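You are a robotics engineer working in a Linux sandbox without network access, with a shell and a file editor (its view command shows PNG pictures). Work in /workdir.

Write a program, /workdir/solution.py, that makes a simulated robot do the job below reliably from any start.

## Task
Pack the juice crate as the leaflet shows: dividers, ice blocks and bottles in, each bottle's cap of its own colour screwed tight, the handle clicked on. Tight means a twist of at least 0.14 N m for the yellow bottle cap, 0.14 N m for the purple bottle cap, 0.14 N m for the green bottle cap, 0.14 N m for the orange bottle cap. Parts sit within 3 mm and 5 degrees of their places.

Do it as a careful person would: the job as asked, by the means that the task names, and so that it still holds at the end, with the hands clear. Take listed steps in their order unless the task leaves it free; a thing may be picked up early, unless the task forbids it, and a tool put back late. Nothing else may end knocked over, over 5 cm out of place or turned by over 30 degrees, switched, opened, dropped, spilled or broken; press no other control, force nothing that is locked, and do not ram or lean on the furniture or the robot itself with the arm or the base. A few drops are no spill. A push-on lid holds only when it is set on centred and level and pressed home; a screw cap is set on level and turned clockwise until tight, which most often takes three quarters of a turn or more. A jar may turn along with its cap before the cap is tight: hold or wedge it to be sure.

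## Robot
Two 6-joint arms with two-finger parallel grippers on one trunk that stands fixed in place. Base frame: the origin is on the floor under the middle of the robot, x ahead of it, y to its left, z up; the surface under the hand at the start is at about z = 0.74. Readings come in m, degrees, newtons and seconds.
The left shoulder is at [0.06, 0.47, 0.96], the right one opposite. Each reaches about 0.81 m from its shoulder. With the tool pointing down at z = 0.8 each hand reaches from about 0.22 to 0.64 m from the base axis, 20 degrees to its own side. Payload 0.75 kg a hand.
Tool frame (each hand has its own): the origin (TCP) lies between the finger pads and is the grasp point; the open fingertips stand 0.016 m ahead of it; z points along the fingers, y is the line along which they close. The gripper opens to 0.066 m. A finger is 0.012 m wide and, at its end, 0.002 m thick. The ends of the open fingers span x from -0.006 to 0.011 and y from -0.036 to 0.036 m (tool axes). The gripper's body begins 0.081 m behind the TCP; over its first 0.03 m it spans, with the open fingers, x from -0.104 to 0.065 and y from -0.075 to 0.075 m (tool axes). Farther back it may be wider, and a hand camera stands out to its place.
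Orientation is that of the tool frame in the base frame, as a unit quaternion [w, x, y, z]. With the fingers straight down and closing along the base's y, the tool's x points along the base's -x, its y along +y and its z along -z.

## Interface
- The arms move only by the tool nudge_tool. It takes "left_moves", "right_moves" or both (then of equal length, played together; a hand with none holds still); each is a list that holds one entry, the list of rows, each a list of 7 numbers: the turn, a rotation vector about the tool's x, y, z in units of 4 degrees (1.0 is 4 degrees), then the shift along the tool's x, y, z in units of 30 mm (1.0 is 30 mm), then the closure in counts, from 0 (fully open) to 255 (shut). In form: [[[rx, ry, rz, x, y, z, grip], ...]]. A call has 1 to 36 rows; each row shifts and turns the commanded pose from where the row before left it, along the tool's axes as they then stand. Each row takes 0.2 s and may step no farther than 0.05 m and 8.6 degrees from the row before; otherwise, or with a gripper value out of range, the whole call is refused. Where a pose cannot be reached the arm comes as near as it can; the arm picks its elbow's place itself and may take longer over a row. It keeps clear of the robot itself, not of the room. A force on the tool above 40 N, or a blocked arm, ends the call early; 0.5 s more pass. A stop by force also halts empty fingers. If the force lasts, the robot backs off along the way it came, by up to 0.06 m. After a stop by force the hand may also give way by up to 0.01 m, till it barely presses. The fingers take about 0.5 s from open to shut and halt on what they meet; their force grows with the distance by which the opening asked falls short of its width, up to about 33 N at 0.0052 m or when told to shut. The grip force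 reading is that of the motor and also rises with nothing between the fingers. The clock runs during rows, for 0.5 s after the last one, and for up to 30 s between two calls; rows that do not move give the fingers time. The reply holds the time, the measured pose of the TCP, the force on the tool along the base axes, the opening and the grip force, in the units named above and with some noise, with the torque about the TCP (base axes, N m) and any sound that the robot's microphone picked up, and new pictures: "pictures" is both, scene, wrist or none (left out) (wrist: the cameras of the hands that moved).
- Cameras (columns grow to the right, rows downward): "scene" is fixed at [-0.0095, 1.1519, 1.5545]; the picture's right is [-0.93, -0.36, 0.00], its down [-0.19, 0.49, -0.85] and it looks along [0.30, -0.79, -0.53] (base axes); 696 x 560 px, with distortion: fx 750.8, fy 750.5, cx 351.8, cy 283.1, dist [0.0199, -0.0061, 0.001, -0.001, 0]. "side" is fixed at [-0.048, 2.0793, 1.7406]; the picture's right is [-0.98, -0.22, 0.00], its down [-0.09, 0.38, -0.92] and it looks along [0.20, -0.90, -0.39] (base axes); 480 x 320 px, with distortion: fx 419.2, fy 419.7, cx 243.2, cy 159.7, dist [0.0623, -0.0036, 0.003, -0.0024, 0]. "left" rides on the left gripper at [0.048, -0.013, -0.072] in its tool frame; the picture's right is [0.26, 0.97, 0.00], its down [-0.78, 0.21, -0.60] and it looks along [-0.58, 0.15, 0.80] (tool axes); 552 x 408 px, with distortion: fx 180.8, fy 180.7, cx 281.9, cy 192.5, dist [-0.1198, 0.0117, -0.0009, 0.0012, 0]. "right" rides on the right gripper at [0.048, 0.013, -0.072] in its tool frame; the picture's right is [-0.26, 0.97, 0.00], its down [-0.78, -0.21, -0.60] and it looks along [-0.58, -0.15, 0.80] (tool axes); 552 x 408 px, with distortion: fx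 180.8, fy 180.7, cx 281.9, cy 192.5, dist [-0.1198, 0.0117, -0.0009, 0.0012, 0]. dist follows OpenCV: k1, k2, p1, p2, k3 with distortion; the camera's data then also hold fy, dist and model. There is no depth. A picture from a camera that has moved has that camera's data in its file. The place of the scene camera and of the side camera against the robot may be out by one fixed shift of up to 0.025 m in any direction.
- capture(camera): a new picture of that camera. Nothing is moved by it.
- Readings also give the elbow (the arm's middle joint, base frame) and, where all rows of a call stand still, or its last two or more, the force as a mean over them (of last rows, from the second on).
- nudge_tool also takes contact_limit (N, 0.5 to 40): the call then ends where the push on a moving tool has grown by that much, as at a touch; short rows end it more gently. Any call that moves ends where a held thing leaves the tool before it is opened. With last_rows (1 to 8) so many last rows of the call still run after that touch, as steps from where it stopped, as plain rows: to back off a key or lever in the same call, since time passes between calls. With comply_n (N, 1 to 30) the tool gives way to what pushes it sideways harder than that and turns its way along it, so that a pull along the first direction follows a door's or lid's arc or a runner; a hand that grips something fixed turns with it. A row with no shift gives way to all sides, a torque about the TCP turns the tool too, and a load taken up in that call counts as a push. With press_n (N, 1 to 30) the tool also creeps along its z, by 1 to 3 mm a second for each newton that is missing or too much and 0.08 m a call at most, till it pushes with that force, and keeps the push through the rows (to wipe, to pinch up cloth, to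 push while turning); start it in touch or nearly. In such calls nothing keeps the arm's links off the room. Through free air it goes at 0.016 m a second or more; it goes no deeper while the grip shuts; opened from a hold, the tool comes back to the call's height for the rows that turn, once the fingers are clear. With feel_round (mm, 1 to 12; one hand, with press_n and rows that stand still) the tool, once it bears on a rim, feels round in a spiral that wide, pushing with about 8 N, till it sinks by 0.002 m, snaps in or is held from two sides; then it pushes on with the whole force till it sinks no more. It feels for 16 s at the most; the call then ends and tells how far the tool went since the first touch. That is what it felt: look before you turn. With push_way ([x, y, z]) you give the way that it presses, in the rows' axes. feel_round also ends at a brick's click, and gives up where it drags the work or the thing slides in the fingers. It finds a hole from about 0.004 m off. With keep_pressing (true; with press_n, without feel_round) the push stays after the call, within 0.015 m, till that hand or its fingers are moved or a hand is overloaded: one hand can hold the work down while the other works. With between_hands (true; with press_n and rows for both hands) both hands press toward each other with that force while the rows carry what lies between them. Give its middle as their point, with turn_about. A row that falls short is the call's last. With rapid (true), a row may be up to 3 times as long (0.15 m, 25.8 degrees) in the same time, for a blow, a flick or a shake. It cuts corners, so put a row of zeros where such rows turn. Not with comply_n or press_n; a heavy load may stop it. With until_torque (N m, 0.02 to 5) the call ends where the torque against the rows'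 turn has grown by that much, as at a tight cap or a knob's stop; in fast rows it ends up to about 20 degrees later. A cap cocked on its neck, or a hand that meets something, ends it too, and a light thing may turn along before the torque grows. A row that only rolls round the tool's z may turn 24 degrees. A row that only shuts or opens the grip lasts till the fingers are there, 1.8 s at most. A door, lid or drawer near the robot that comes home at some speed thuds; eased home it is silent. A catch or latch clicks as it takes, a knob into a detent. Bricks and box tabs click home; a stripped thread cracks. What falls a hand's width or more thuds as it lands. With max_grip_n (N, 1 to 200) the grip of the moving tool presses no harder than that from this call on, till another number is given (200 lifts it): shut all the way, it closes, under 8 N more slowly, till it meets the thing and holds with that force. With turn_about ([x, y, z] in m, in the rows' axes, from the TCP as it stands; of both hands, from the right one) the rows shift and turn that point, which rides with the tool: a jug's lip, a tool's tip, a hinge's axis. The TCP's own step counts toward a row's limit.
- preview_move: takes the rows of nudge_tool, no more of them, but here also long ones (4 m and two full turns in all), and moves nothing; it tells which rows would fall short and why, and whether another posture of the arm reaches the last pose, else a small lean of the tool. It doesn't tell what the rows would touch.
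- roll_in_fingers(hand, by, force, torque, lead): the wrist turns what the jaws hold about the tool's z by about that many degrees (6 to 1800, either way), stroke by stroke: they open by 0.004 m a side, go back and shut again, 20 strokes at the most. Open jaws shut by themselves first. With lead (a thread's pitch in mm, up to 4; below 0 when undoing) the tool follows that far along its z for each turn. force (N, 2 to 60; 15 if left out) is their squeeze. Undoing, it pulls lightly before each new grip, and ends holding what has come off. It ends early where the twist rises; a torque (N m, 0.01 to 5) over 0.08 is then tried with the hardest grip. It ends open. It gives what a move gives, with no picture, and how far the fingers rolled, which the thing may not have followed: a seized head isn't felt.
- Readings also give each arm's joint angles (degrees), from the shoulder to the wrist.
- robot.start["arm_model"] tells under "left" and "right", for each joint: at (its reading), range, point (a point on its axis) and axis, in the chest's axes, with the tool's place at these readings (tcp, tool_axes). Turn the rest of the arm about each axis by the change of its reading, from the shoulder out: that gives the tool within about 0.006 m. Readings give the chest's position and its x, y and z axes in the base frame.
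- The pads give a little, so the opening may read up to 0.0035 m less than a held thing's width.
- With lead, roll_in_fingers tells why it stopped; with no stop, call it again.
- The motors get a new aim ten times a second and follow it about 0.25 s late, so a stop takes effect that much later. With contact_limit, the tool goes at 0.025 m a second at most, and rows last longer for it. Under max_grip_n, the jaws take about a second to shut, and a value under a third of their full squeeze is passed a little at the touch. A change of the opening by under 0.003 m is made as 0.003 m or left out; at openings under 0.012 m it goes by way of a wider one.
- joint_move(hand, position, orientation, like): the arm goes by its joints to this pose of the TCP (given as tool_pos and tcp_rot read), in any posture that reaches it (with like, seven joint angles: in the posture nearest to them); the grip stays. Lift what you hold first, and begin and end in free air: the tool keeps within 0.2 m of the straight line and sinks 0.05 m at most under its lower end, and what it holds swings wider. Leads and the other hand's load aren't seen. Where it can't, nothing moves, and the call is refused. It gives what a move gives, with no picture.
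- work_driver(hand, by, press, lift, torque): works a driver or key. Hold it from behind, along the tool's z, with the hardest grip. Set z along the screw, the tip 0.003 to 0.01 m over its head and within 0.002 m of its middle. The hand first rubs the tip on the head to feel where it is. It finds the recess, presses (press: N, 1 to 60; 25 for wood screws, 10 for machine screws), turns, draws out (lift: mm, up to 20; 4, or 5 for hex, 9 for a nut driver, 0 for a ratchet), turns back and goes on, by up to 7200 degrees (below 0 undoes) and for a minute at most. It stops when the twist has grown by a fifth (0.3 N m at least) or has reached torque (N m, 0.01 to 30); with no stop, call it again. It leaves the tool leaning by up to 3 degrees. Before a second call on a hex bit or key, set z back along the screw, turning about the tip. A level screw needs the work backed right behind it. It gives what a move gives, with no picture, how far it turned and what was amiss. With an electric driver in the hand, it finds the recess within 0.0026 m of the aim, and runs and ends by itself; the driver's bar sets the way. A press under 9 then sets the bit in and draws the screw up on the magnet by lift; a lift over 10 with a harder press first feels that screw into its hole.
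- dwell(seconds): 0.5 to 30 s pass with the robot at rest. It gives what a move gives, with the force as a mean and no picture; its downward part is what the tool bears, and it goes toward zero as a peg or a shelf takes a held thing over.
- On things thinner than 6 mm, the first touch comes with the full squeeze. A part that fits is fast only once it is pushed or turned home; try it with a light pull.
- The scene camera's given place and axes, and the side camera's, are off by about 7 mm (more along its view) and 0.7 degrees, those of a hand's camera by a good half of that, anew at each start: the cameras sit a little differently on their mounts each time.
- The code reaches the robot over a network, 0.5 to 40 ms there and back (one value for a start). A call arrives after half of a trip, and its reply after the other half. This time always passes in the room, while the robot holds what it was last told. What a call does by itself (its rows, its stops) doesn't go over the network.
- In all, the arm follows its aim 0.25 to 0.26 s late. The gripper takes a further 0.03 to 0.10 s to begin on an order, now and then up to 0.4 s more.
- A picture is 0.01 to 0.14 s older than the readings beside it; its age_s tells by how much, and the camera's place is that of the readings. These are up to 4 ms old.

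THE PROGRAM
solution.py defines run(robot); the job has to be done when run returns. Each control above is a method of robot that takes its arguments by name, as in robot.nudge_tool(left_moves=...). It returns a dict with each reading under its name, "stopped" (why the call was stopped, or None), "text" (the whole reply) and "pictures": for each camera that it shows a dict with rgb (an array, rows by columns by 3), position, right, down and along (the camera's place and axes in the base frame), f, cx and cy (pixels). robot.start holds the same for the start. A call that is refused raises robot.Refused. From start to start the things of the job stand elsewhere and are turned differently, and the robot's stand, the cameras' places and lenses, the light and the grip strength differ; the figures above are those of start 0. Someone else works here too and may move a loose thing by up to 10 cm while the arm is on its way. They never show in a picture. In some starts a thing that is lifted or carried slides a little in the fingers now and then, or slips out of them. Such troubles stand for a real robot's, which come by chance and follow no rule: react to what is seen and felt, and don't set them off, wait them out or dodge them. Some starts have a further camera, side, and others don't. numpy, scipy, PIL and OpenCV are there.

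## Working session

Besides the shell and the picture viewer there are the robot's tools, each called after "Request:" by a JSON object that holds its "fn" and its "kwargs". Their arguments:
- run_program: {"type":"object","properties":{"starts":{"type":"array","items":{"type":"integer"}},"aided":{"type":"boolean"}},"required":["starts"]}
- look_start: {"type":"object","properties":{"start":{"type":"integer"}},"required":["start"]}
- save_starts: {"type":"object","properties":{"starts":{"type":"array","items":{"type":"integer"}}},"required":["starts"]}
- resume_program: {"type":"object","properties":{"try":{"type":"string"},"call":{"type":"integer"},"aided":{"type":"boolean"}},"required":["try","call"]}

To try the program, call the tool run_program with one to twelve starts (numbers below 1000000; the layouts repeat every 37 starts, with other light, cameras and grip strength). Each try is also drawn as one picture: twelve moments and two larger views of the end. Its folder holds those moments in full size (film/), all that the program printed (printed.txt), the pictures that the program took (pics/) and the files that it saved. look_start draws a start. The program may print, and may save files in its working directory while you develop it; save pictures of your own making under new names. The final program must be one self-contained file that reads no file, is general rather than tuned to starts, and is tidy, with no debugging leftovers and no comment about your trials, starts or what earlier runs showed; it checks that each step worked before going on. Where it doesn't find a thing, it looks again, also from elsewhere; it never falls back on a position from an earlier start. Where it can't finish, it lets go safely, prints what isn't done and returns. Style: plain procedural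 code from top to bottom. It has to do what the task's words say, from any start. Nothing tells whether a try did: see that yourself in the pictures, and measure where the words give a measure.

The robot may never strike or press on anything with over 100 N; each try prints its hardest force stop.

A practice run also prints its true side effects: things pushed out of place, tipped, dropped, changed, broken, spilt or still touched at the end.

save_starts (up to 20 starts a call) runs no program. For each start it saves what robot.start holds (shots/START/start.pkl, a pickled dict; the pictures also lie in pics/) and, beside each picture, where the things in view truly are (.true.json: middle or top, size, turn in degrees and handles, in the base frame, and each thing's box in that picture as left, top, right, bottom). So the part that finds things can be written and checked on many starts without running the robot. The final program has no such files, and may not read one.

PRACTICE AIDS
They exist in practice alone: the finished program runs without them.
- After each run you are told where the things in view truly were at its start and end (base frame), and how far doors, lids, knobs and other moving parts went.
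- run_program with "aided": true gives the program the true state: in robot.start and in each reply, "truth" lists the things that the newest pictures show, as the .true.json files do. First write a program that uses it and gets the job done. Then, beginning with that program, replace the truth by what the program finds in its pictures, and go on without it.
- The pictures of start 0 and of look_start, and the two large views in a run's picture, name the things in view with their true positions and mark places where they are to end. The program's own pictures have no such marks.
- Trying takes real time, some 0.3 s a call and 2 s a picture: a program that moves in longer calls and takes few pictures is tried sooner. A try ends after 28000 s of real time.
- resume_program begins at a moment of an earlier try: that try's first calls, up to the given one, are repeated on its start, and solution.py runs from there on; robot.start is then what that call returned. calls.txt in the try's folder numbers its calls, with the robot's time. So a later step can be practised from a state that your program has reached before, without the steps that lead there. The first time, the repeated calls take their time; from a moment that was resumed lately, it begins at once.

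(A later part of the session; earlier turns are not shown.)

Request:
{"fn": "run_program", "kwargs": {"starts": [20,21,22,23,24,25,26,27,28,29,30,31], "aided": false}}

```text
start 20: the program ran to its end; ended at 1265 s after 528 calls; force stops 0; side effects: none; picture: runs/023_start20/film.png
truly, at the start (base frame, m): juice crate middle [0.508, -0.026, 0.78], turned -85.0 degrees; short divider middle [0.478, 0.242, 0.775], turned -90.0 degrees; short divider middle [0.52, 0.242, 0.775], turned -90.0 degrees; long divider middle [0.562, 0.242, 0.775], turned -90.0 degrees; ice block middle [0.372, -0.172, 0.792], turned -12.0 degrees; ice block middle [0.314, 0.26, 0.792], turned -20.0 degrees; lemon juice bottle middle [0.619, -0.238, 0.8], turned 55.0 degrees; beetroot juice bottle middle [0.676, -0.43, 0.8], turned -147.0 degrees; apple juice bottle middle [0.449, -0.377, 0.8], turned -70.0 degrees; carrot juice bottle middle [0.319, -0.339, 0.8], turned -76.0 degrees; yellow bottle cap middle [0.524, -0.212, 0.748], turned 72.0 degrees; purple bottle cap middle [0.448, -0.238, 0.748], turned 36.0 degrees; green bottle cap middle [0.367, 0.119, 0.748], turned 10.0 degrees; orange bottle cap middle [0.364, 0.026, 0.748], turned 73.0 degrees; carrying handle middle [0.448, 0.414, 0.804], turned 3.0 degrees; divider rack middle [0.52, 0.242, 0.751], turned -90.0 degrees
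truly, at the end (base frame, m): juice crate middle [0.351, 0.009, 0.78], turned -117.0 degrees; short divider middle [0.365, 0.034, 0.777], turned -27.0 degrees; short divider middle [0.339, -0.016, 0.777], turned -27.0 degrees; long divider middle [0.351, 0.009, 0.777], turned -117.0 degrees; ice block middle [0.326, 0.023, 0.8], turned -27.0 degrees; ice block middle [0.377, -0.005, 0.8], turned -28.0 degrees; lemon juice bottle middle [0.354, 0.071, 0.808], turned 63.0 degrees; beetroot juice bottle middle [0.299, -0.028, 0.808], turned -117.0 degrees; apple juice bottle middle [0.403, 0.046, 0.808], turned -116.0 degrees; carrot juice bottle middle [0.349, -0.055, 0.808], turned -27.0 degrees; yellow bottle cap middle [0.354, 0.071, 0.863], turned 93.0 degrees; purple bottle cap middle [0.299, -0.028, 0.863], turned 42.0 degrees; green bottle cap middle [0.403, 0.046, 0.863], turned 82.0 degrees; orange bottle cap middle [0.349, -0.055, 0.863], turned -40.0 degrees; carrying handle middle [0.351, 0.009, 0.87], turned -117.0 degrees; divider rack middle [0.519, 0.242, 0.751], turned -90.0 degrees

start 21: the program ran to its end; ended at 1356 s after 546 calls; force stops 0; side effects: none; picture: runs/023_start21/film.png
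truly, at the start (base frame, m): juice crate middle [0.484, 0.039, 0.78], turned -114.0 degrees; short divider middle [0.567, 0.275, 0.775], turned -111.0 degrees; short divider middle [0.607, 0.26, 0.775], turned -111.0 degrees; long divider middle [0.646, 0.245, 0.775], turned -111.0 degrees; ice block middle [0.602, 0.499, 0.792], turned -64.0 degrees; ice block middle [0.385, 0.266, 0.792], turned -51.0 degrees; lemon juice bottle middle [0.477, -0.37, 0.8], turned -87.0 degrees; beetroot juice bottle middle [0.564, -0.25, 0.8], turned 169.0 degrees; apple juice bottle middle [0.643, -0.039, 0.8], turned 169.0 degrees; carrot juice bottle middle [0.58, -0.338, 0.8], turned 159.0 degrees; yellow bottle cap middle [0.363, -0.274, 0.748], turned -102.0 degrees; purple bottle cap middle [0.481, -0.145, 0.748], turned -24.0 degrees; green bottle cap middle [0.404, 0.362, 0.748], turned 171.0 degrees; orange bottle cap middle [0.337, -0.453, 0.748], turned -166.0 degrees; carrying handle middle [0.404, 0.421, 0.804], turned 1.0 degrees; divider rack middle [0.607, 0.26, 0.751], turned -111.0 degrees
truly, at the end (base frame, m): juice crate middle [0.348, 0.007, 0.78], turned -112.0 degrees; short divider middle [0.358, 0.033, 0.777], turned 158.0 degrees; short divider middle [0.337, -0.019, 0.777], turned -22.0 degrees; long divider middle [0.348, 0.006, 0.777], turned 68.0 degrees; ice block middle [0.376, -0.004, 0.8], turned -112.0 degrees; ice block middle [0.321, 0.017, 0.8], turned -23.0 degrees; lemon juice bottle middle [0.354, -0.056, 0.808], turned -23.0 degrees; beetroot juice bottle middle [0.396, 0.05, 0.808], turned 158.0 degrees; apple juice bottle middle [0.299, -0.034, 0.808], turned -111.0 degrees; carrot juice bottle middle [0.341, 0.068, 0.808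], turned 158.0 degrees; yellow bottle cap middle [0.354, -0.056, 0.863], turned -30.0 degrees; purple bottle cap middle [0.396, 0.05, 0.863], turned -70.0 degrees; green bottle cap middle [0.299, -0.034, 0.863], turned 5.0 degrees; orange bottle cap middle [0.341, 0.068, 0.863], turned 150.0 degrees; carrying handle middle [0.348, 0.007, 0.87], turned -112.0 degrees; divider rack middle [0.601, 0.264, 0.751], turned -111.0 degrees

start 22: the program ran to its end; ended at 1348 s after 586 calls; force stops 0; side effects: none; picture: runs/023_start22/film.png
truly, at the start (base frame, m): juice crate middle [0.514, -0.019, 0.78], turned -161.0 degrees; short divider middle [0.552, 0.278, 0.775], turned -107.0 degrees; short divider middle [0.592, 0.265, 0.775], turned -107.0 degrees; long divider middle [0.633, 0.253, 0.775], turned -107.0 degrees; ice block middle [0.335, 0.184, 0.792], turned -100.0 degrees; ice block middle [0.336, 0.277, 0.792], turned 6.0 degrees; lemon juice bottle middle [0.492, -0.332, 0.8], turned 96.0 degrees; beetroot juice bottle middle [0.585, -0.278, 0.8], turned 31.0 degrees; apple juice bottle middle [0.408, -0.343, 0.8], turned -178.0 degrees; carrot juice bottle middle [0.608, -0.186, 0.8], turned 179.0 degrees; yellow bottle cap middle [0.4, -0.201, 0.748], turned 132.0 degrees; purple bottle cap middle [0.318, -0.387, 0.748], turned -36.0 degrees; green bottle cap middle [0.418, 0.266, 0.748], turned -47.0 degrees; orange bottle cap middle [0.282, -0.247, 0.748], turned -65.0 degrees; carrying handle middle [0.436, 0.472, 0.804], turned -7.0 degrees
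truly, at the end (base frame, m): juice crate middle [0.358, 0.006, 0.78], turned -111.0 degrees; short divider middle [0.368, 0.032, 0.777], turned -21.0 degrees; short divider middle [0.348, -0.021, 0.777], turned 159.0 degrees; long divider middle [0.359, 0.005, 0.777], turned -111.0 degrees; ice block middle [0.331, 0.015, 0.8], turned -21.0 degrees; ice block middle [0.385, -0.004, 0.8], turned -20.0 degrees; lemon juice bottle middle [0.364, -0.058, 0.808], turned 159.0 degrees; beetroot juice bottle middle [0.405, 0.049, 0.808], turned 70.0 degrees; apple juice bottle middle [0.312, -0.036, 0.808], turned -111.0 degrees; carrot juice bottle middle [0.351, 0.069, 0.808], turned -112.0 degrees; yellow bottle cap middle [0.364, -0.058, 0.863], turned -167.0 degrees; purple bottle cap middle [0.405, 0.049, 0.863], turned -85.0 degrees; green bottle cap middle [0.312, -0.036, 0.863], turned -65.0 degrees; orange bottle cap middle [0.351, 0.069, 0.863], turned -145.0 degrees; carrying handle middle [0.358, 0.006, 0.87], turned -111.0 degrees; divider rack middle [0.588, 0.269, 0.751], turned -107.0 degrees

start 23: the program ran to its end; ended at 1369 s after 529 calls; force stops 0; side effects: none; picture: runs/023_start23/film.png
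truly, at the start (base frame, m): juice crate middle [0.502, 0.02, 0.78], turned -90.0 degrees; short divider middle [0.493, 0.251, 0.775], turned -95.0 degrees; short divider middle [0.535, 0.247, 0.775], turned -95.0 degrees; long divider middle [0.576, 0.243, 0.775], turned -95.0 degrees; ice block middle [0.348, 0.246, 0.792], turned -104.0 degrees; ice block middle [0.4, 0.35, 0.792], turned 22.0 degrees; lemon juice bottle middle [0.519, -0.19, 0.8], turned -112.0 degrees; beetroot juice bottle middle [0.615, -0.035, 0.8], turned 48.0 degrees; apple juice bottle middle [0.528, -0.338, 0.8], turned 23.0 degrees; carrot juice bottle middle [0.338, -0.449, 0.8], turned 17.0 degrees; yellow bottle cap middle [0.409, -0.233, 0.748], turned -62.0 degrees; purple bottle cap middle [0.319, 0.125, 0.748], turned -63.0 degrees; green bottle cap middle [0.312, 0.386, 0.748], turned 36.0 degrees; orange bottle cap middle [0.308, -0.082, 0.748], turned 113.0 degrees; carrying handle middle [0.592, 0.381, 0.804], turned 12.0 degrees; divider rack middle [0.535, 0.247, 0.751], turned -95.0 degrees
truly, at the end (base frame, m): juice crate middle [0.354, 0.002, 0.78], turned -98.0 degrees; short divider middle [0.358, 0.03, 0.777], turned -8.0 degrees; short divider middle [0.35, -0.025, 0.777], turned 172.0 degrees; long divider middle [0.353, 0.002, 0.777], turned -98.0 degrees; ice block middle [0.326, 0.005, 0.8], turned -98.0 degrees; ice block middle [0.383, -0.002, 0.8], turned -7.0 degrees; lemon juice bottle middle [0.334, 0.062, 0.808], turned -99.0 degrees; beetroot juice bottle middle [0.317, -0.05, 0.808], turned 170.0 degrees; apple juice bottle middle [0.389, 0.056, 0.808], turned -6.0 degrees; carrot juice bottle middle [0.375, -0.057, 0.808], turned -9.0 degrees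; yellow bottle cap middle [0.334, 0.062, 0.863], turned 36.0 degrees; purple bottle cap middle [0.317, -0.05, 0.863], turned -79.0 degrees; green bottle cap middle [0.389, 0.056, 0.863], turned 19.0 degrees; orange bottle cap middle [0.375, -0.057, 0.863], turned 170.0 degrees; carrying handle middle [0.354, 0.002, 0.87], turned -98.0 degrees; divider rack middle [0.535, 0.246, 0.751], turned -95.0 degrees

start 24: the program ran to its end; ended at 1239 s after 475 calls; force stops 0; side effects: none; picture: runs/023_start24/film.png
truly, at the start (base frame, m): juice crate middle [0.562, 0.024, 0.78], turned 159.0 degrees; short divider middle [0.562, 0.206, 0.775], turned -71.0 degrees; short divider middle [0.602, 0.22, 0.775], turned -71.0 degrees; long divider middle [0.642, 0.233, 0.775], turned -71.0 degrees; ice block middle [0.504, 0.354, 0.792], turned -111.0 degrees; ice block middle [0.475, 0.272, 0.792], turned -137.0 degrees; lemon juice bottle middle [0.357, -0.398, 0.8], turned 91.0 degrees; beetroot juice bottle middle [0.577, -0.131, 0.8], turned 176.0 degrees; apple juice bottle middle [0.484, -0.41, 0.8], turned 39.0 degrees; carrot juice bottle middle [0.486, -0.306, 0.8], turned -24.0 degrees; yellow bottle cap middle [0.48, 0.173, 0.748], turned -9.0 degrees; purple bottle cap middle [0.654, -0.175, 0.748], turned 16.0 degrees; green bottle cap middle [0.349, -0.045, 0.748], turned 116.0 degrees; orange bottle cap middle [0.498, -0.21, 0.748], turned 41.0 degrees; carrying handle middle [0.537, 0.476, 0.804], turned 12.0 degrees; divider rack middle [0.602, 0.22, 0.751], turned -71.0 degrees
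truly, at the end (base frame, m): juice crate middle [0.376, 0.016, 0.78], turned 66.0 degrees; short divider middle [0.387, 0.041, 0.777], turned -24.0 degrees; short divider middle [0.364, -0.01, 0.777], turned -24.0 degrees; long divider middle [0.375, 0.016, 0.777], turned -114.0 degrees; ice block middle [0.35, 0.027, 0.8], turned -113.0 degrees; ice block middle [0.403, 0.004, 0.8], turned -113.0 degrees; lemon juice bottle middle [0.372, 0.079, 0.808], turned 66.0 degrees; beetroot juice bottle middle [0.325, -0.023, 0.808], turned 156.0 degrees; apple juice bottle middle [0.425, 0.055, 0.808], turned -22.0 degrees; carrot juice bottle middle [0.379, -0.048, 0.808], turned -26.0 degrees; yellow bottle cap middle [0.372, 0.079, 0.863], turned -29.0 degrees; purple bottle cap middle [0.325, -0.023, 0.863], turned -89.0 degrees; green bottle cap middle [0.425, 0.055, 0.863], turned -173.0 degrees; orange bottle cap middle [0.379, -0.048, 0.863], turned 109.0 degrees; carrying handle middle [0.376, 0.016, 0.87], turned -114.0 degrees

start 25: the program ran to its end; ended at 1255 s after 521 calls; force stops 0; side effects: none; picture: runs/023_start25/film.png
truly, at the start (base frame, m): juice crate middle [0.484, -0.019, 0.78], turned -80.0 degrees; short divider middle [0.546, 0.212, 0.775], turned -56.0 degrees; short divider middle [0.581, 0.236, 0.775], turned -56.0 degrees; long divider middle [0.616, 0.259, 0.775], turned -56.0 degrees; ice block middle [0.432, 0.22, 0.792], turned 11.0 degrees; ice block middle [0.317, 0.135, 0.792], turned 103.0 degrees; lemon juice bottle middle [0.483, -0.441, 0.8], turned 148.0 degrees; beetroot juice bottle middle [0.623, -0.218, 0.8], turned -45.0 degrees; apple juice bottle middle [0.33, -0.217, 0.8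], turned -124.0 degrees; carrot juice bottle middle [0.461, -0.22, 0.8], turned 24.0 degrees; yellow bottle cap middle [0.318, 0.019, 0.748], turned 25.0 degrees; purple bottle cap middle [0.635, -0.102, 0.748], turned -43.0 degrees; green bottle cap middle [0.327, 0.283, 0.748], turned -47.0 degrees; orange bottle cap middle [0.37, -0.392, 0.748], turned -174.0 degrees; carrying handle middle [0.489, 0.438, 0.804], turned -34.0 degrees; divider rack middle [0.581, 0.236, 0.751], turned -56.0 degrees
truly, at the end (base frame, m): juice crate middle [0.35, 0.014, 0.78], turned -117.0 degrees; short divider middle [0.362, 0.039, 0.777], turned -27.0 degrees; short divider middle [0.337, -0.011, 0.777], turned -27.0 degrees; long divider middle [0.349, 0.014, 0.777], turned -117.0 degrees; ice block middle [0.375, 0.0, 0.8], turned -27.0 degrees; ice block middle [0.326, 0.026, 0.8], turned 63.0 degrees; lemon juice bottle middle [0.349, 0.078, 0.808], turned 153.0 degrees; beetroot juice bottle middle [0.299, -0.025, 0.808], turned -25.0 degrees; apple juice bottle middle [0.402, 0.051, 0.808], turned 153.0 degrees; carrot juice bottle middle [0.35, -0.05, 0.808], turned 62.0 degrees; yellow bottle cap middle [0.349, 0.078, 0.863], turned 169.0 degrees; purple bottle cap middle [0.299, -0.025, 0.863], turned 57.0 degrees; green bottle cap middle [0.402, 0.051, 0.863], turned 140.0 degrees; orange bottle cap middle [0.35, -0.05, 0.863], turned -48.0 degrees; carrying handle middle [0.35, 0.014, 0.87], turned -117.0 degrees; divider rack middle [0.581, 0.235, 0.751], turned -56.0 degrees

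start 26: the program ran to its end; ended at 1207 s after 471 calls; force stops 0; side effects: none; picture: runs/023_start26/film.png
truly, at the start (base frame, m): juice crate middle [0.374, 0.002, 0.78], turned -9.0 degrees; short divider middle [0.441, 0.295, 0.775], turned -74.0 degrees; short divider middle [0.481, 0.306, 0.775], turned -74.0 degrees; long divider middle [0.522, 0.318, 0.775], turned -74.0 degrees; ice block middle [0.48, 0.158, 0.792], turned 129.0 degrees; ice block middle [0.3, 0.238, 0.792], turned -1.0 degrees; lemon juice bottle middle [0.386, -0.294, 0.8], turned -50.0 degrees; beetroot juice bottle middle [0.304, -0.133, 0.8], turned -73.0 degrees; apple juice bottle middle [0.659, -0.197, 0.8], turned -166.0 degrees; carrot juice bottle middle [0.39, -0.155, 0.8], turned 132.0 degrees; yellow bottle cap middle [0.384, 0.177, 0.748], turned -79.0 degrees; purple bottle cap middle [0.279, -0.275, 0.748], turned -83.0 degrees; green bottle cap middle [0.312, 0.326, 0.748], turned -166.0 degrees; orange bottle cap middle [0.561, -0.189, 0.748], turned -131.0 degrees; carrying handle middle [0.416, 0.474, 0.804], turned 14.0 degrees; divider rack middle [0.481, 0.306, 0.751], turned -74.0 degrees
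truly, at the end (base frame, m): juice crate middle [0.336, 0.002, 0.78], turned -110.0 degrees; short divider middle [0.346, 0.029, 0.777], turned -20.0 degrees; short divider middle [0.326, -0.024, 0.777], turned -20.0 degrees; long divider middle [0.336, 0.003, 0.777], turned -110.0 degrees; ice block middle [0.31, 0.012, 0.8], turned -111.0 degrees; ice block middle [0.364, -0.008, 0.8], turned -20.0 degrees; lemon juice bottle middle [0.329, 0.066, 0.808], turned -111.0 degrees; beetroot juice bottle middle [0.289, -0.042, 0.808], turned -21.0 degrees; apple juice bottle middle [0.383, 0.046, 0.808], turned -111.0 degrees; carrot juice bottle middle [0.344, -0.061, 0.808], turned 159.0 degrees; yellow bottle cap middle [0.329, 0.066, 0.863], turned 174.0 degrees; purple bottle cap middle [0.289, -0.042, 0.863], turned 52.0 degrees; green bottle cap middle [0.383, 0.046, 0.863], turned 177.0 degrees; orange bottle cap middle [0.344, -0.061, 0.864], turned 156.0 degrees; carrying handle middle [0.336, 0.002, 0.87], turned -111.0 degrees; divider rack middle [0.476, 0.306, 0.751], turned -74.0 degrees

start 27: the program ran to its end; ended at 1269 s after 493 calls; force stops 0; side effects: none; picture: runs/023_start27/film.png
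truly, at the start (base frame, m): juice crate middle [0.492, 0.036, 0.78], turned 130.0 degrees; short divider middle [0.441, 0.297, 0.775], turned -78.0 degrees; short divider middle [0.482, 0.306, 0.775], turned -78.0 degrees; long divider middle [0.523, 0.314, 0.775], turned -78.0 degrees; ice block middle [0.366, 0.213, 0.792], turned -89.0 degrees; ice block middle [0.297, 0.094, 0.792], turned 99.0 degrees; lemon juice bottle middle [0.442, -0.479, 0.8], turned 113.0 degrees; beetroot juice bottle middle [0.645, -0.214, 0.8], turned -77.0 degrees; apple juice bottle middle [0.608, -0.312, 0.8], turned 4.0 degrees; carrot juice bottle middle [0.517, -0.367, 0.8], turned 83.0 degrees; yellow bottle cap middle [0.314, -0.001, 0.748], turned 38.0 degrees; purple bottle cap middle [0.448, -0.185, 0.748], turned 53.0 degrees; green bottle cap middle [0.332, -0.114, 0.748], turned -5.0 degrees; orange bottle cap middle [0.343, -0.234, 0.748], turned 101.0 degrees; carrying handle middle [0.471, 0.467, 0.804], turned 10.0 degrees; divider rack middle [0.482, 0.306, 0.751], turned -78.0 degrees
truly, at the end (base frame, m): juice crate middle [0.335, 0.01, 0.78], turned 59.0 degrees; short divider middle [0.349, 0.035, 0.777], turned -30.0 degrees; short divider middle [0.321, -0.014, 0.777], turned -31.0 degrees; long divider middle [0.335, 0.011, 0.777], turned -121.0 degrees; ice block middle [0.311, 0.023, 0.8], turned -120.0 degrees; ice block middle [0.361, -0.004, 0.8], turned 61.0 degrees; lemon juice bottle middle [0.339, 0.074, 0.808], turned -120.0 degrees; beetroot juice bottle middle [0.282, -0.025, 0.808], turned -29.0 degrees; apple juice bottle middle [0.388, 0.045, 0.808], turned 59.0 degrees; carrot juice bottle middle [0.33, -0.052, 0.808], turned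 56.0 degrees; yellow bottle cap middle [0.339, 0.074, 0.863], turned -15.0 degrees; purple bottle cap middle [0.282, -0.025, 0.863], turned 29.0 degrees; green bottle cap middle [0.388, 0.045, 0.863], turned 74.0 degrees; orange bottle cap middle [0.33, -0.052, 0.863], turned 103.0 degrees; carrying handle middle [0.335, 0.01, 0.87], turned -121.0 degrees; divider rack middle [0.482, 0.306, 0.751], turned -78.0 degrees

start 28: the program ran to its end; ended at 108 s after 39 calls; force stops 0; side effects: none; picture: runs/023_start28/film.png
truly, at the start (base frame, m): juice crate middle [0.509, 0.019, 0.78], turned -93.0 degrees; short divider middle [0.545, 0.292, 0.775], turned -75.0 degrees; short divider middle [0.586, 0.303, 0.775], turned -75.0 degrees; long divider middle [0.626, 0.313, 0.775], turned -75.0 degrees; ice block middle [0.307, 0.076, 0.792], turned -5.0 degrees; ice block middle [0.466, 0.223, 0.792], turned -108.0 degrees; lemon juice bottle middle [0.413, -0.34, 0.8], turned 58.0 degrees; beetroot juice bottle middle [0.627, -0.031, 0.8], turned -101.0 degrees; apple juice bottle middle [0.504, -0.394, 0.8], turned -149.0 degrees; carrot juice bottle middle [0.351, -0.206, 0.8], turned -7.0 degrees; yellow bottle cap middle [0.39, -0.11, 0.748], turned -35.0 degrees; purple bottle cap middle [0.485, -0.186, 0.748], turned 77.0 degrees; green bottle cap middle [0.341, 0.275, 0.748], turned 172.0 degrees; orange bottle cap middle [0.371, 0.151, 0.748], turned -152.0 degrees; carrying handle middle [0.445, 0.462, 0.804], turned 36.0 degrees; divider rack middle [0.586, 0.303, 0.751], turned -75.0 degrees
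truly, at the end (base frame, m): juice crate middle [0.509, 0.019, 0.78], turned -93.0 degrees; short divider middle [0.545, 0.292, 0.775], turned -75.0 degrees; short divider middle [0.586, 0.303, 0.775], turned -75.0 degrees; long divider middle [0.626, 0.313, 0.775], turned -75.0 degrees; ice block middle [0.428, 0.325, 0.792], turned 25.0 degrees; ice block middle [0.466, 0.223, 0.792], turned -108.0 degrees; lemon juice bottle middle [0.413, -0.34, 0.8], turned 58.0 degrees; beetroot juice bottle middle [0.627, -0.031, 0.8], turned -101.0 degrees; apple juice bottle middle [0.504, -0.394, 0.8], turned -149.0 degrees; carrot juice bottle middle [0.351, -0.206, 0.8], turned -7.0 degrees; yellow bottle cap middle [0.467, -0.094, 0.748], turned -46.0 degrees; purple bottle cap middle [0.485, -0.186, 0.748], turned 77.0 degrees; green bottle cap middle [0.341, 0.275, 0.748], turned 172.0 degrees; orange bottle cap middle [0.371, 0.151, 0.748], turned -152.0 degrees; carrying handle middle [0.445, 0.462, 0.804], turned 36.0 degrees; divider rack middle [0.586, 0.303, 0.751], turned -75.0 degrees
Stopped, as there is no way to set the yellow cap aside. Not done: put the first short divider in, put the second short divider in, put the long divider in, push the rack back, put the first ice block in, put the second ice block in, put the green bottle in, put the yellow bottle in, put the purple bottle in, put the orange bottle in, screw the green cap tight, screw the yellow cap tight, screw the purple cap tight, screw the orange cap tight, set the green bottle straight, set the yellow bottle straight, set the purple bottle straight, set the orange bottle straight, click the handle on.

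start 29: the program ran to its end; ended at 1541 s after 600 calls; force stops 0; side effects: none; picture: runs/023_start29/film.png
truly, at the start (base frame, m): juice crate middle [0.583, 0.093, 0.78], turned -175.0 degrees; short divider middle [0.579, 0.258, 0.775], turned -65.0 degrees; short divider middle [0.617, 0.276, 0.775], turned -65.0 degrees; long divider middle [0.655, 0.294, 0.775], turned -65.0 degrees; ice block middle [0.409, 0.092, 0.792], turned 35.0 degrees; ice block middle [0.441, 0.258, 0.792], turned 49.0 degrees; lemon juice bottle middle [0.558, -0.401, 0.8], turned 36.0 degrees; beetroot juice bottle middle [0.46, -0.049, 0.8], turned 123.0 degrees; apple juice bottle middle [0.767, -0.216, 0.8], turned 56.0 degrees; carrot juice bottle middle [0.553, -0.259, 0.8], turned 32.0 degrees; yellow bottle cap middle [0.38, 0.185, 0.748], turned -4.0 degrees; purple bottle cap middle [0.347, -0.049, 0.748], turned 85.0 degrees; green bottle cap middle [0.508, -0.165, 0.748], turned 99.0 degrees; orange bottle cap middle [0.543, -0.094, 0.748], turned -112.0 degrees; carrying handle middle [0.536, 0.416, 0.804], turned -1.0 degrees; divider rack middle [0.617, 0.276, 0.751], turned -65.0 degrees
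truly, at the end (base frame, m): juice crate middle [0.38, -0.001, 0.78], turned 76.0 degrees; short divider middle [0.387, 0.026, 0.777], turned -14.0 degrees; short divider middle [0.373, -0.028, 0.777], turned -14.0 degrees; long divider middle [0.38, -0.001, 0.777], turned -104.0 degrees; ice block middle [0.352, 0.004, 0.8], turned 76.0 degrees; ice block middle [0.408, -0.008, 0.8], turned -13.0 degrees; lemon juice bottle middle [0.365, 0.06, 0.808], turned 75.0 degrees; beetroot juice bottle middle [0.338, -0.049, 0.808], turned 164.0 degrees; apple juice bottle middle [0.422, 0.046, 0.808], turned -16.0 degrees; carrot juice bottle middle [0.394, -0.063, 0.808], turned 76.0 degrees; yellow bottle cap middle [0.365, 0.06, 0.863], turned -44.0 degrees; purple bottle cap middle [0.338, -0.049, 0.863], turned 43.0 degrees; green bottle cap middle [0.422, 0.046, 0.863], turned 28.0 degrees; orange bottle cap middle [0.394, -0.063, 0.863], turned -151.0 degrees; carrying handle middle [0.38, -0.001, 0.87], turned -104.0 degrees; divider rack middle [0.613, 0.275, 0.751], turned -65.0 degrees

start 30: the program ran to its end; ended at 1276 s after 513 calls; force stops 0; side effects: none; picture: runs/023_start30/film.png
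truly, at the start (base frame, m): juice crate middle [0.521, 0.07, 0.78], turned -21.0 degrees; short divider middle [0.48, 0.335, 0.775], turned -107.0 degrees; short divider middle [0.52, 0.323, 0.775], turned -107.0 degrees; long divider middle [0.56, 0.31, 0.775], turned -107.0 degrees; ice block middle [0.305, 0.254, 0.792], turned 72.0 degrees; ice block middle [0.383, 0.281, 0.792], turned -169.0 degrees; lemon juice bottle middle [0.324, -0.065, 0.8], turned 117.0 degrees; beetroot juice bottle middle [0.372, -0.268, 0.8], turned -81.0 degrees; apple juice bottle middle [0.526, -0.131, 0.8], turned -107.0 degrees; carrot juice bottle middle [0.559, -0.311, 0.8], turned -65.0 degrees; yellow bottle cap middle [0.466, -0.246, 0.748], turned -87.0 degrees; purple bottle cap middle [0.305, -0.194, 0.748], turned 52.0 degrees; green bottle cap middle [0.442, -0.077, 0.748], turned -112.0 degrees; orange bottle cap middle [0.455, -0.499, 0.748], turned -41.0 degrees; carrying handle middle [0.519, 0.452, 0.804], turned -14.0 degrees; divider rack middle [0.52, 0.323, 0.751], turned -107.0 degrees
truly, at the end (base frame, m): juice crate middle [0.333, 0.004, 0.78], turned 76.0 degrees; short divider middle [0.34, 0.031, 0.777], turned 166.0 degrees; short divider middle [0.327, -0.023, 0.777], turned 166.0 degrees; long divider middle [0.334, 0.004, 0.777], turned -104.0 degrees; ice block middle [0.362, -0.004, 0.8], turned 76.0 degrees; ice block middle [0.307, 0.01, 0.8], turned 166.0 degrees; lemon juice bottle middle [0.348, -0.057, 0.808], turned 167.0 degrees; beetroot juice bottle middle [0.375, 0.052, 0.808], turned -105.0 degrees; apple juice bottle middle [0.294, -0.044, 0.808], turned -103.0 degrees; carrot juice bottle middle [0.318, 0.066, 0.808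], turned -14.0 degrees; yellow bottle cap middle [0.348, -0.057, 0.863], turned -4.0 degrees; purple bottle cap middle [0.375, 0.052, 0.863], turned -22.0 degrees; green bottle cap middle [0.294, -0.044, 0.863], turned -118.0 degrees; orange bottle cap middle [0.318, 0.066, 0.863], turned -80.0 degrees; carrying handle middle [0.333, 0.004, 0.87], turned -104.0 degrees; divider rack middle [0.517, 0.323, 0.751], turned -108.0 degrees

start 31: the program ran to its end; ended at 1513 s after 589 calls; force stops 0; side effects: none; picture: runs/023_start31/film.png
truly, at the start (base frame, m): juice crate middle [0.45, -0.06, 0.78], turned -95.0 degrees; short divider middle [0.399, 0.181, 0.775], turned -101.0 degrees; short divider middle [0.44, 0.173, 0.775], turned -101.0 degrees; long divider middle [0.481, 0.165, 0.775], turned -101.0 degrees; ice block middle [0.328, -0.096, 0.792], turned -20.0 degrees; ice block middle [0.476, 0.41, 0.792], turned 138.0 degrees; lemon juice bottle middle [0.508, -0.3, 0.8], turned -36.0 degrees; beetroot juice bottle middle [0.357, -0.341, 0.8], turned -105.0 degrees; apple juice bottle middle [0.58, -0.178, 0.8], turned 2.0 degrees; carrot juice bottle middle [0.428, -0.489, 0.8], turned -118.0 degrees; yellow bottle cap middle [0.224, -0.2, 0.748], turned 27.0 degrees; purple bottle cap middle [0.519, -0.395, 0.748], turned 130.0 degrees; green bottle cap middle [0.297, -0.005, 0.748], turned -76.0 degrees; orange bottle cap middle [0.341, -0.237, 0.748], turned 127.0 degrees; carrying handle middle [0.465, 0.318, 0.804], turned -10.0 degrees; divider rack middle [0.44, 0.173, 0.751], turned -101.0 degrees
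truly, at the end (base frame, m): juice crate middle [0.308, 0.009, 0.78], turned -105.0 degrees; short divider middle [0.315, 0.036, 0.777], turned -15.0 degrees; short divider middle [0.301, -0.018, 0.777], turned -15.0 degrees; long divider middle [0.307, 0.01, 0.777], turned -105.0 degrees; ice block middle [0.28, 0.018, 0.8], turned 74.0 degrees; ice block middle [0.338, 0.001, 0.8], turned 166.0 degrees; lemon juice bottle middle [0.294, 0.07, 0.808], turned -15.0 degrees; beetroot juice bottle middle [0.273, -0.052, 0.86], turned -12.0 degrees; apple juice bottle middle [0.352, 0.057, 0.808], turned -15.0 degrees; carrot juice bottle middle [0.323, -0.053, 0.809], turned 165.0 degrees; yellow bottle cap middle [0.294, 0.07, 0.863], turned -103.0 degrees; purple bottle cap middle [0.29, -0.071, 0.908], turned -150.0 degrees; green bottle cap middle [0.352, 0.057, 0.863], turned -118.0 degrees; orange bottle cap middle [0.326, -0.054, 0.864], turned -121.0 degrees; carrying handle middle [0.465, 0.318, 0.804], turned -10.0 degrees; divider rack middle [0.436, 0.174, 0.751], turned -101.0 degrees
Stopped, as the purple cap is out of reach. Not done: set the purple bottle straight, set the orange bottle straight, click the handle on.
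```

```bash
cd /workdir/dev; wc -l src/*; md5sum ../solution.py final_solution.py; ls ../runs/023_start28 ../runs/023_start31; cat ../runs/023_start28/printed.txt; cat ../runs/023_start31/printed.txt
```

```text
   119 src/10_geom.py
   127 src/15_shapes.py
   187 src/20_see.py
   474 src/25_things.py
   187 src/30_arms.py
    97 src/40_survey.py
   348 src/50_plan.py
   282 src/60_moves.py
   357 src/70_job.py
    87 src/80_run.py
    45 src/99_dev.py
  2310 total
5c486107ca844a8ca05af1b2a217f604  ../solution.py
5c486107ca844a8ca05af1b2a217f604  final_solution.py
../runs/023_start28:
calls.txt
film
film.png
pics
printed.txt
solution.py

../runs/023_start31:
calls.txt
film
film.png
pics
printed.txt
solution.py
Stopped, as there is no way to set the yellow cap aside. Not done: put the first short divider in, put the second short divider in, put the long divider in, push the rack back, put the first ice block in, put the second ice block in, put the green bottle in, put the yellow bottle in, put the purple bottle in, put the orange bottle in, screw the green cap tight, screw the yellow cap tight, screw the purple cap tight, screw the orange cap tight, set the green bottle straight, set the yellow bottle straight, set the purple bottle straight, set the orange bottle straight, click the handle on.
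Stopped, as the purple cap is out of reach. Not done: set the purple bottle straight, set the orange bottle straight, click the handle on.
```

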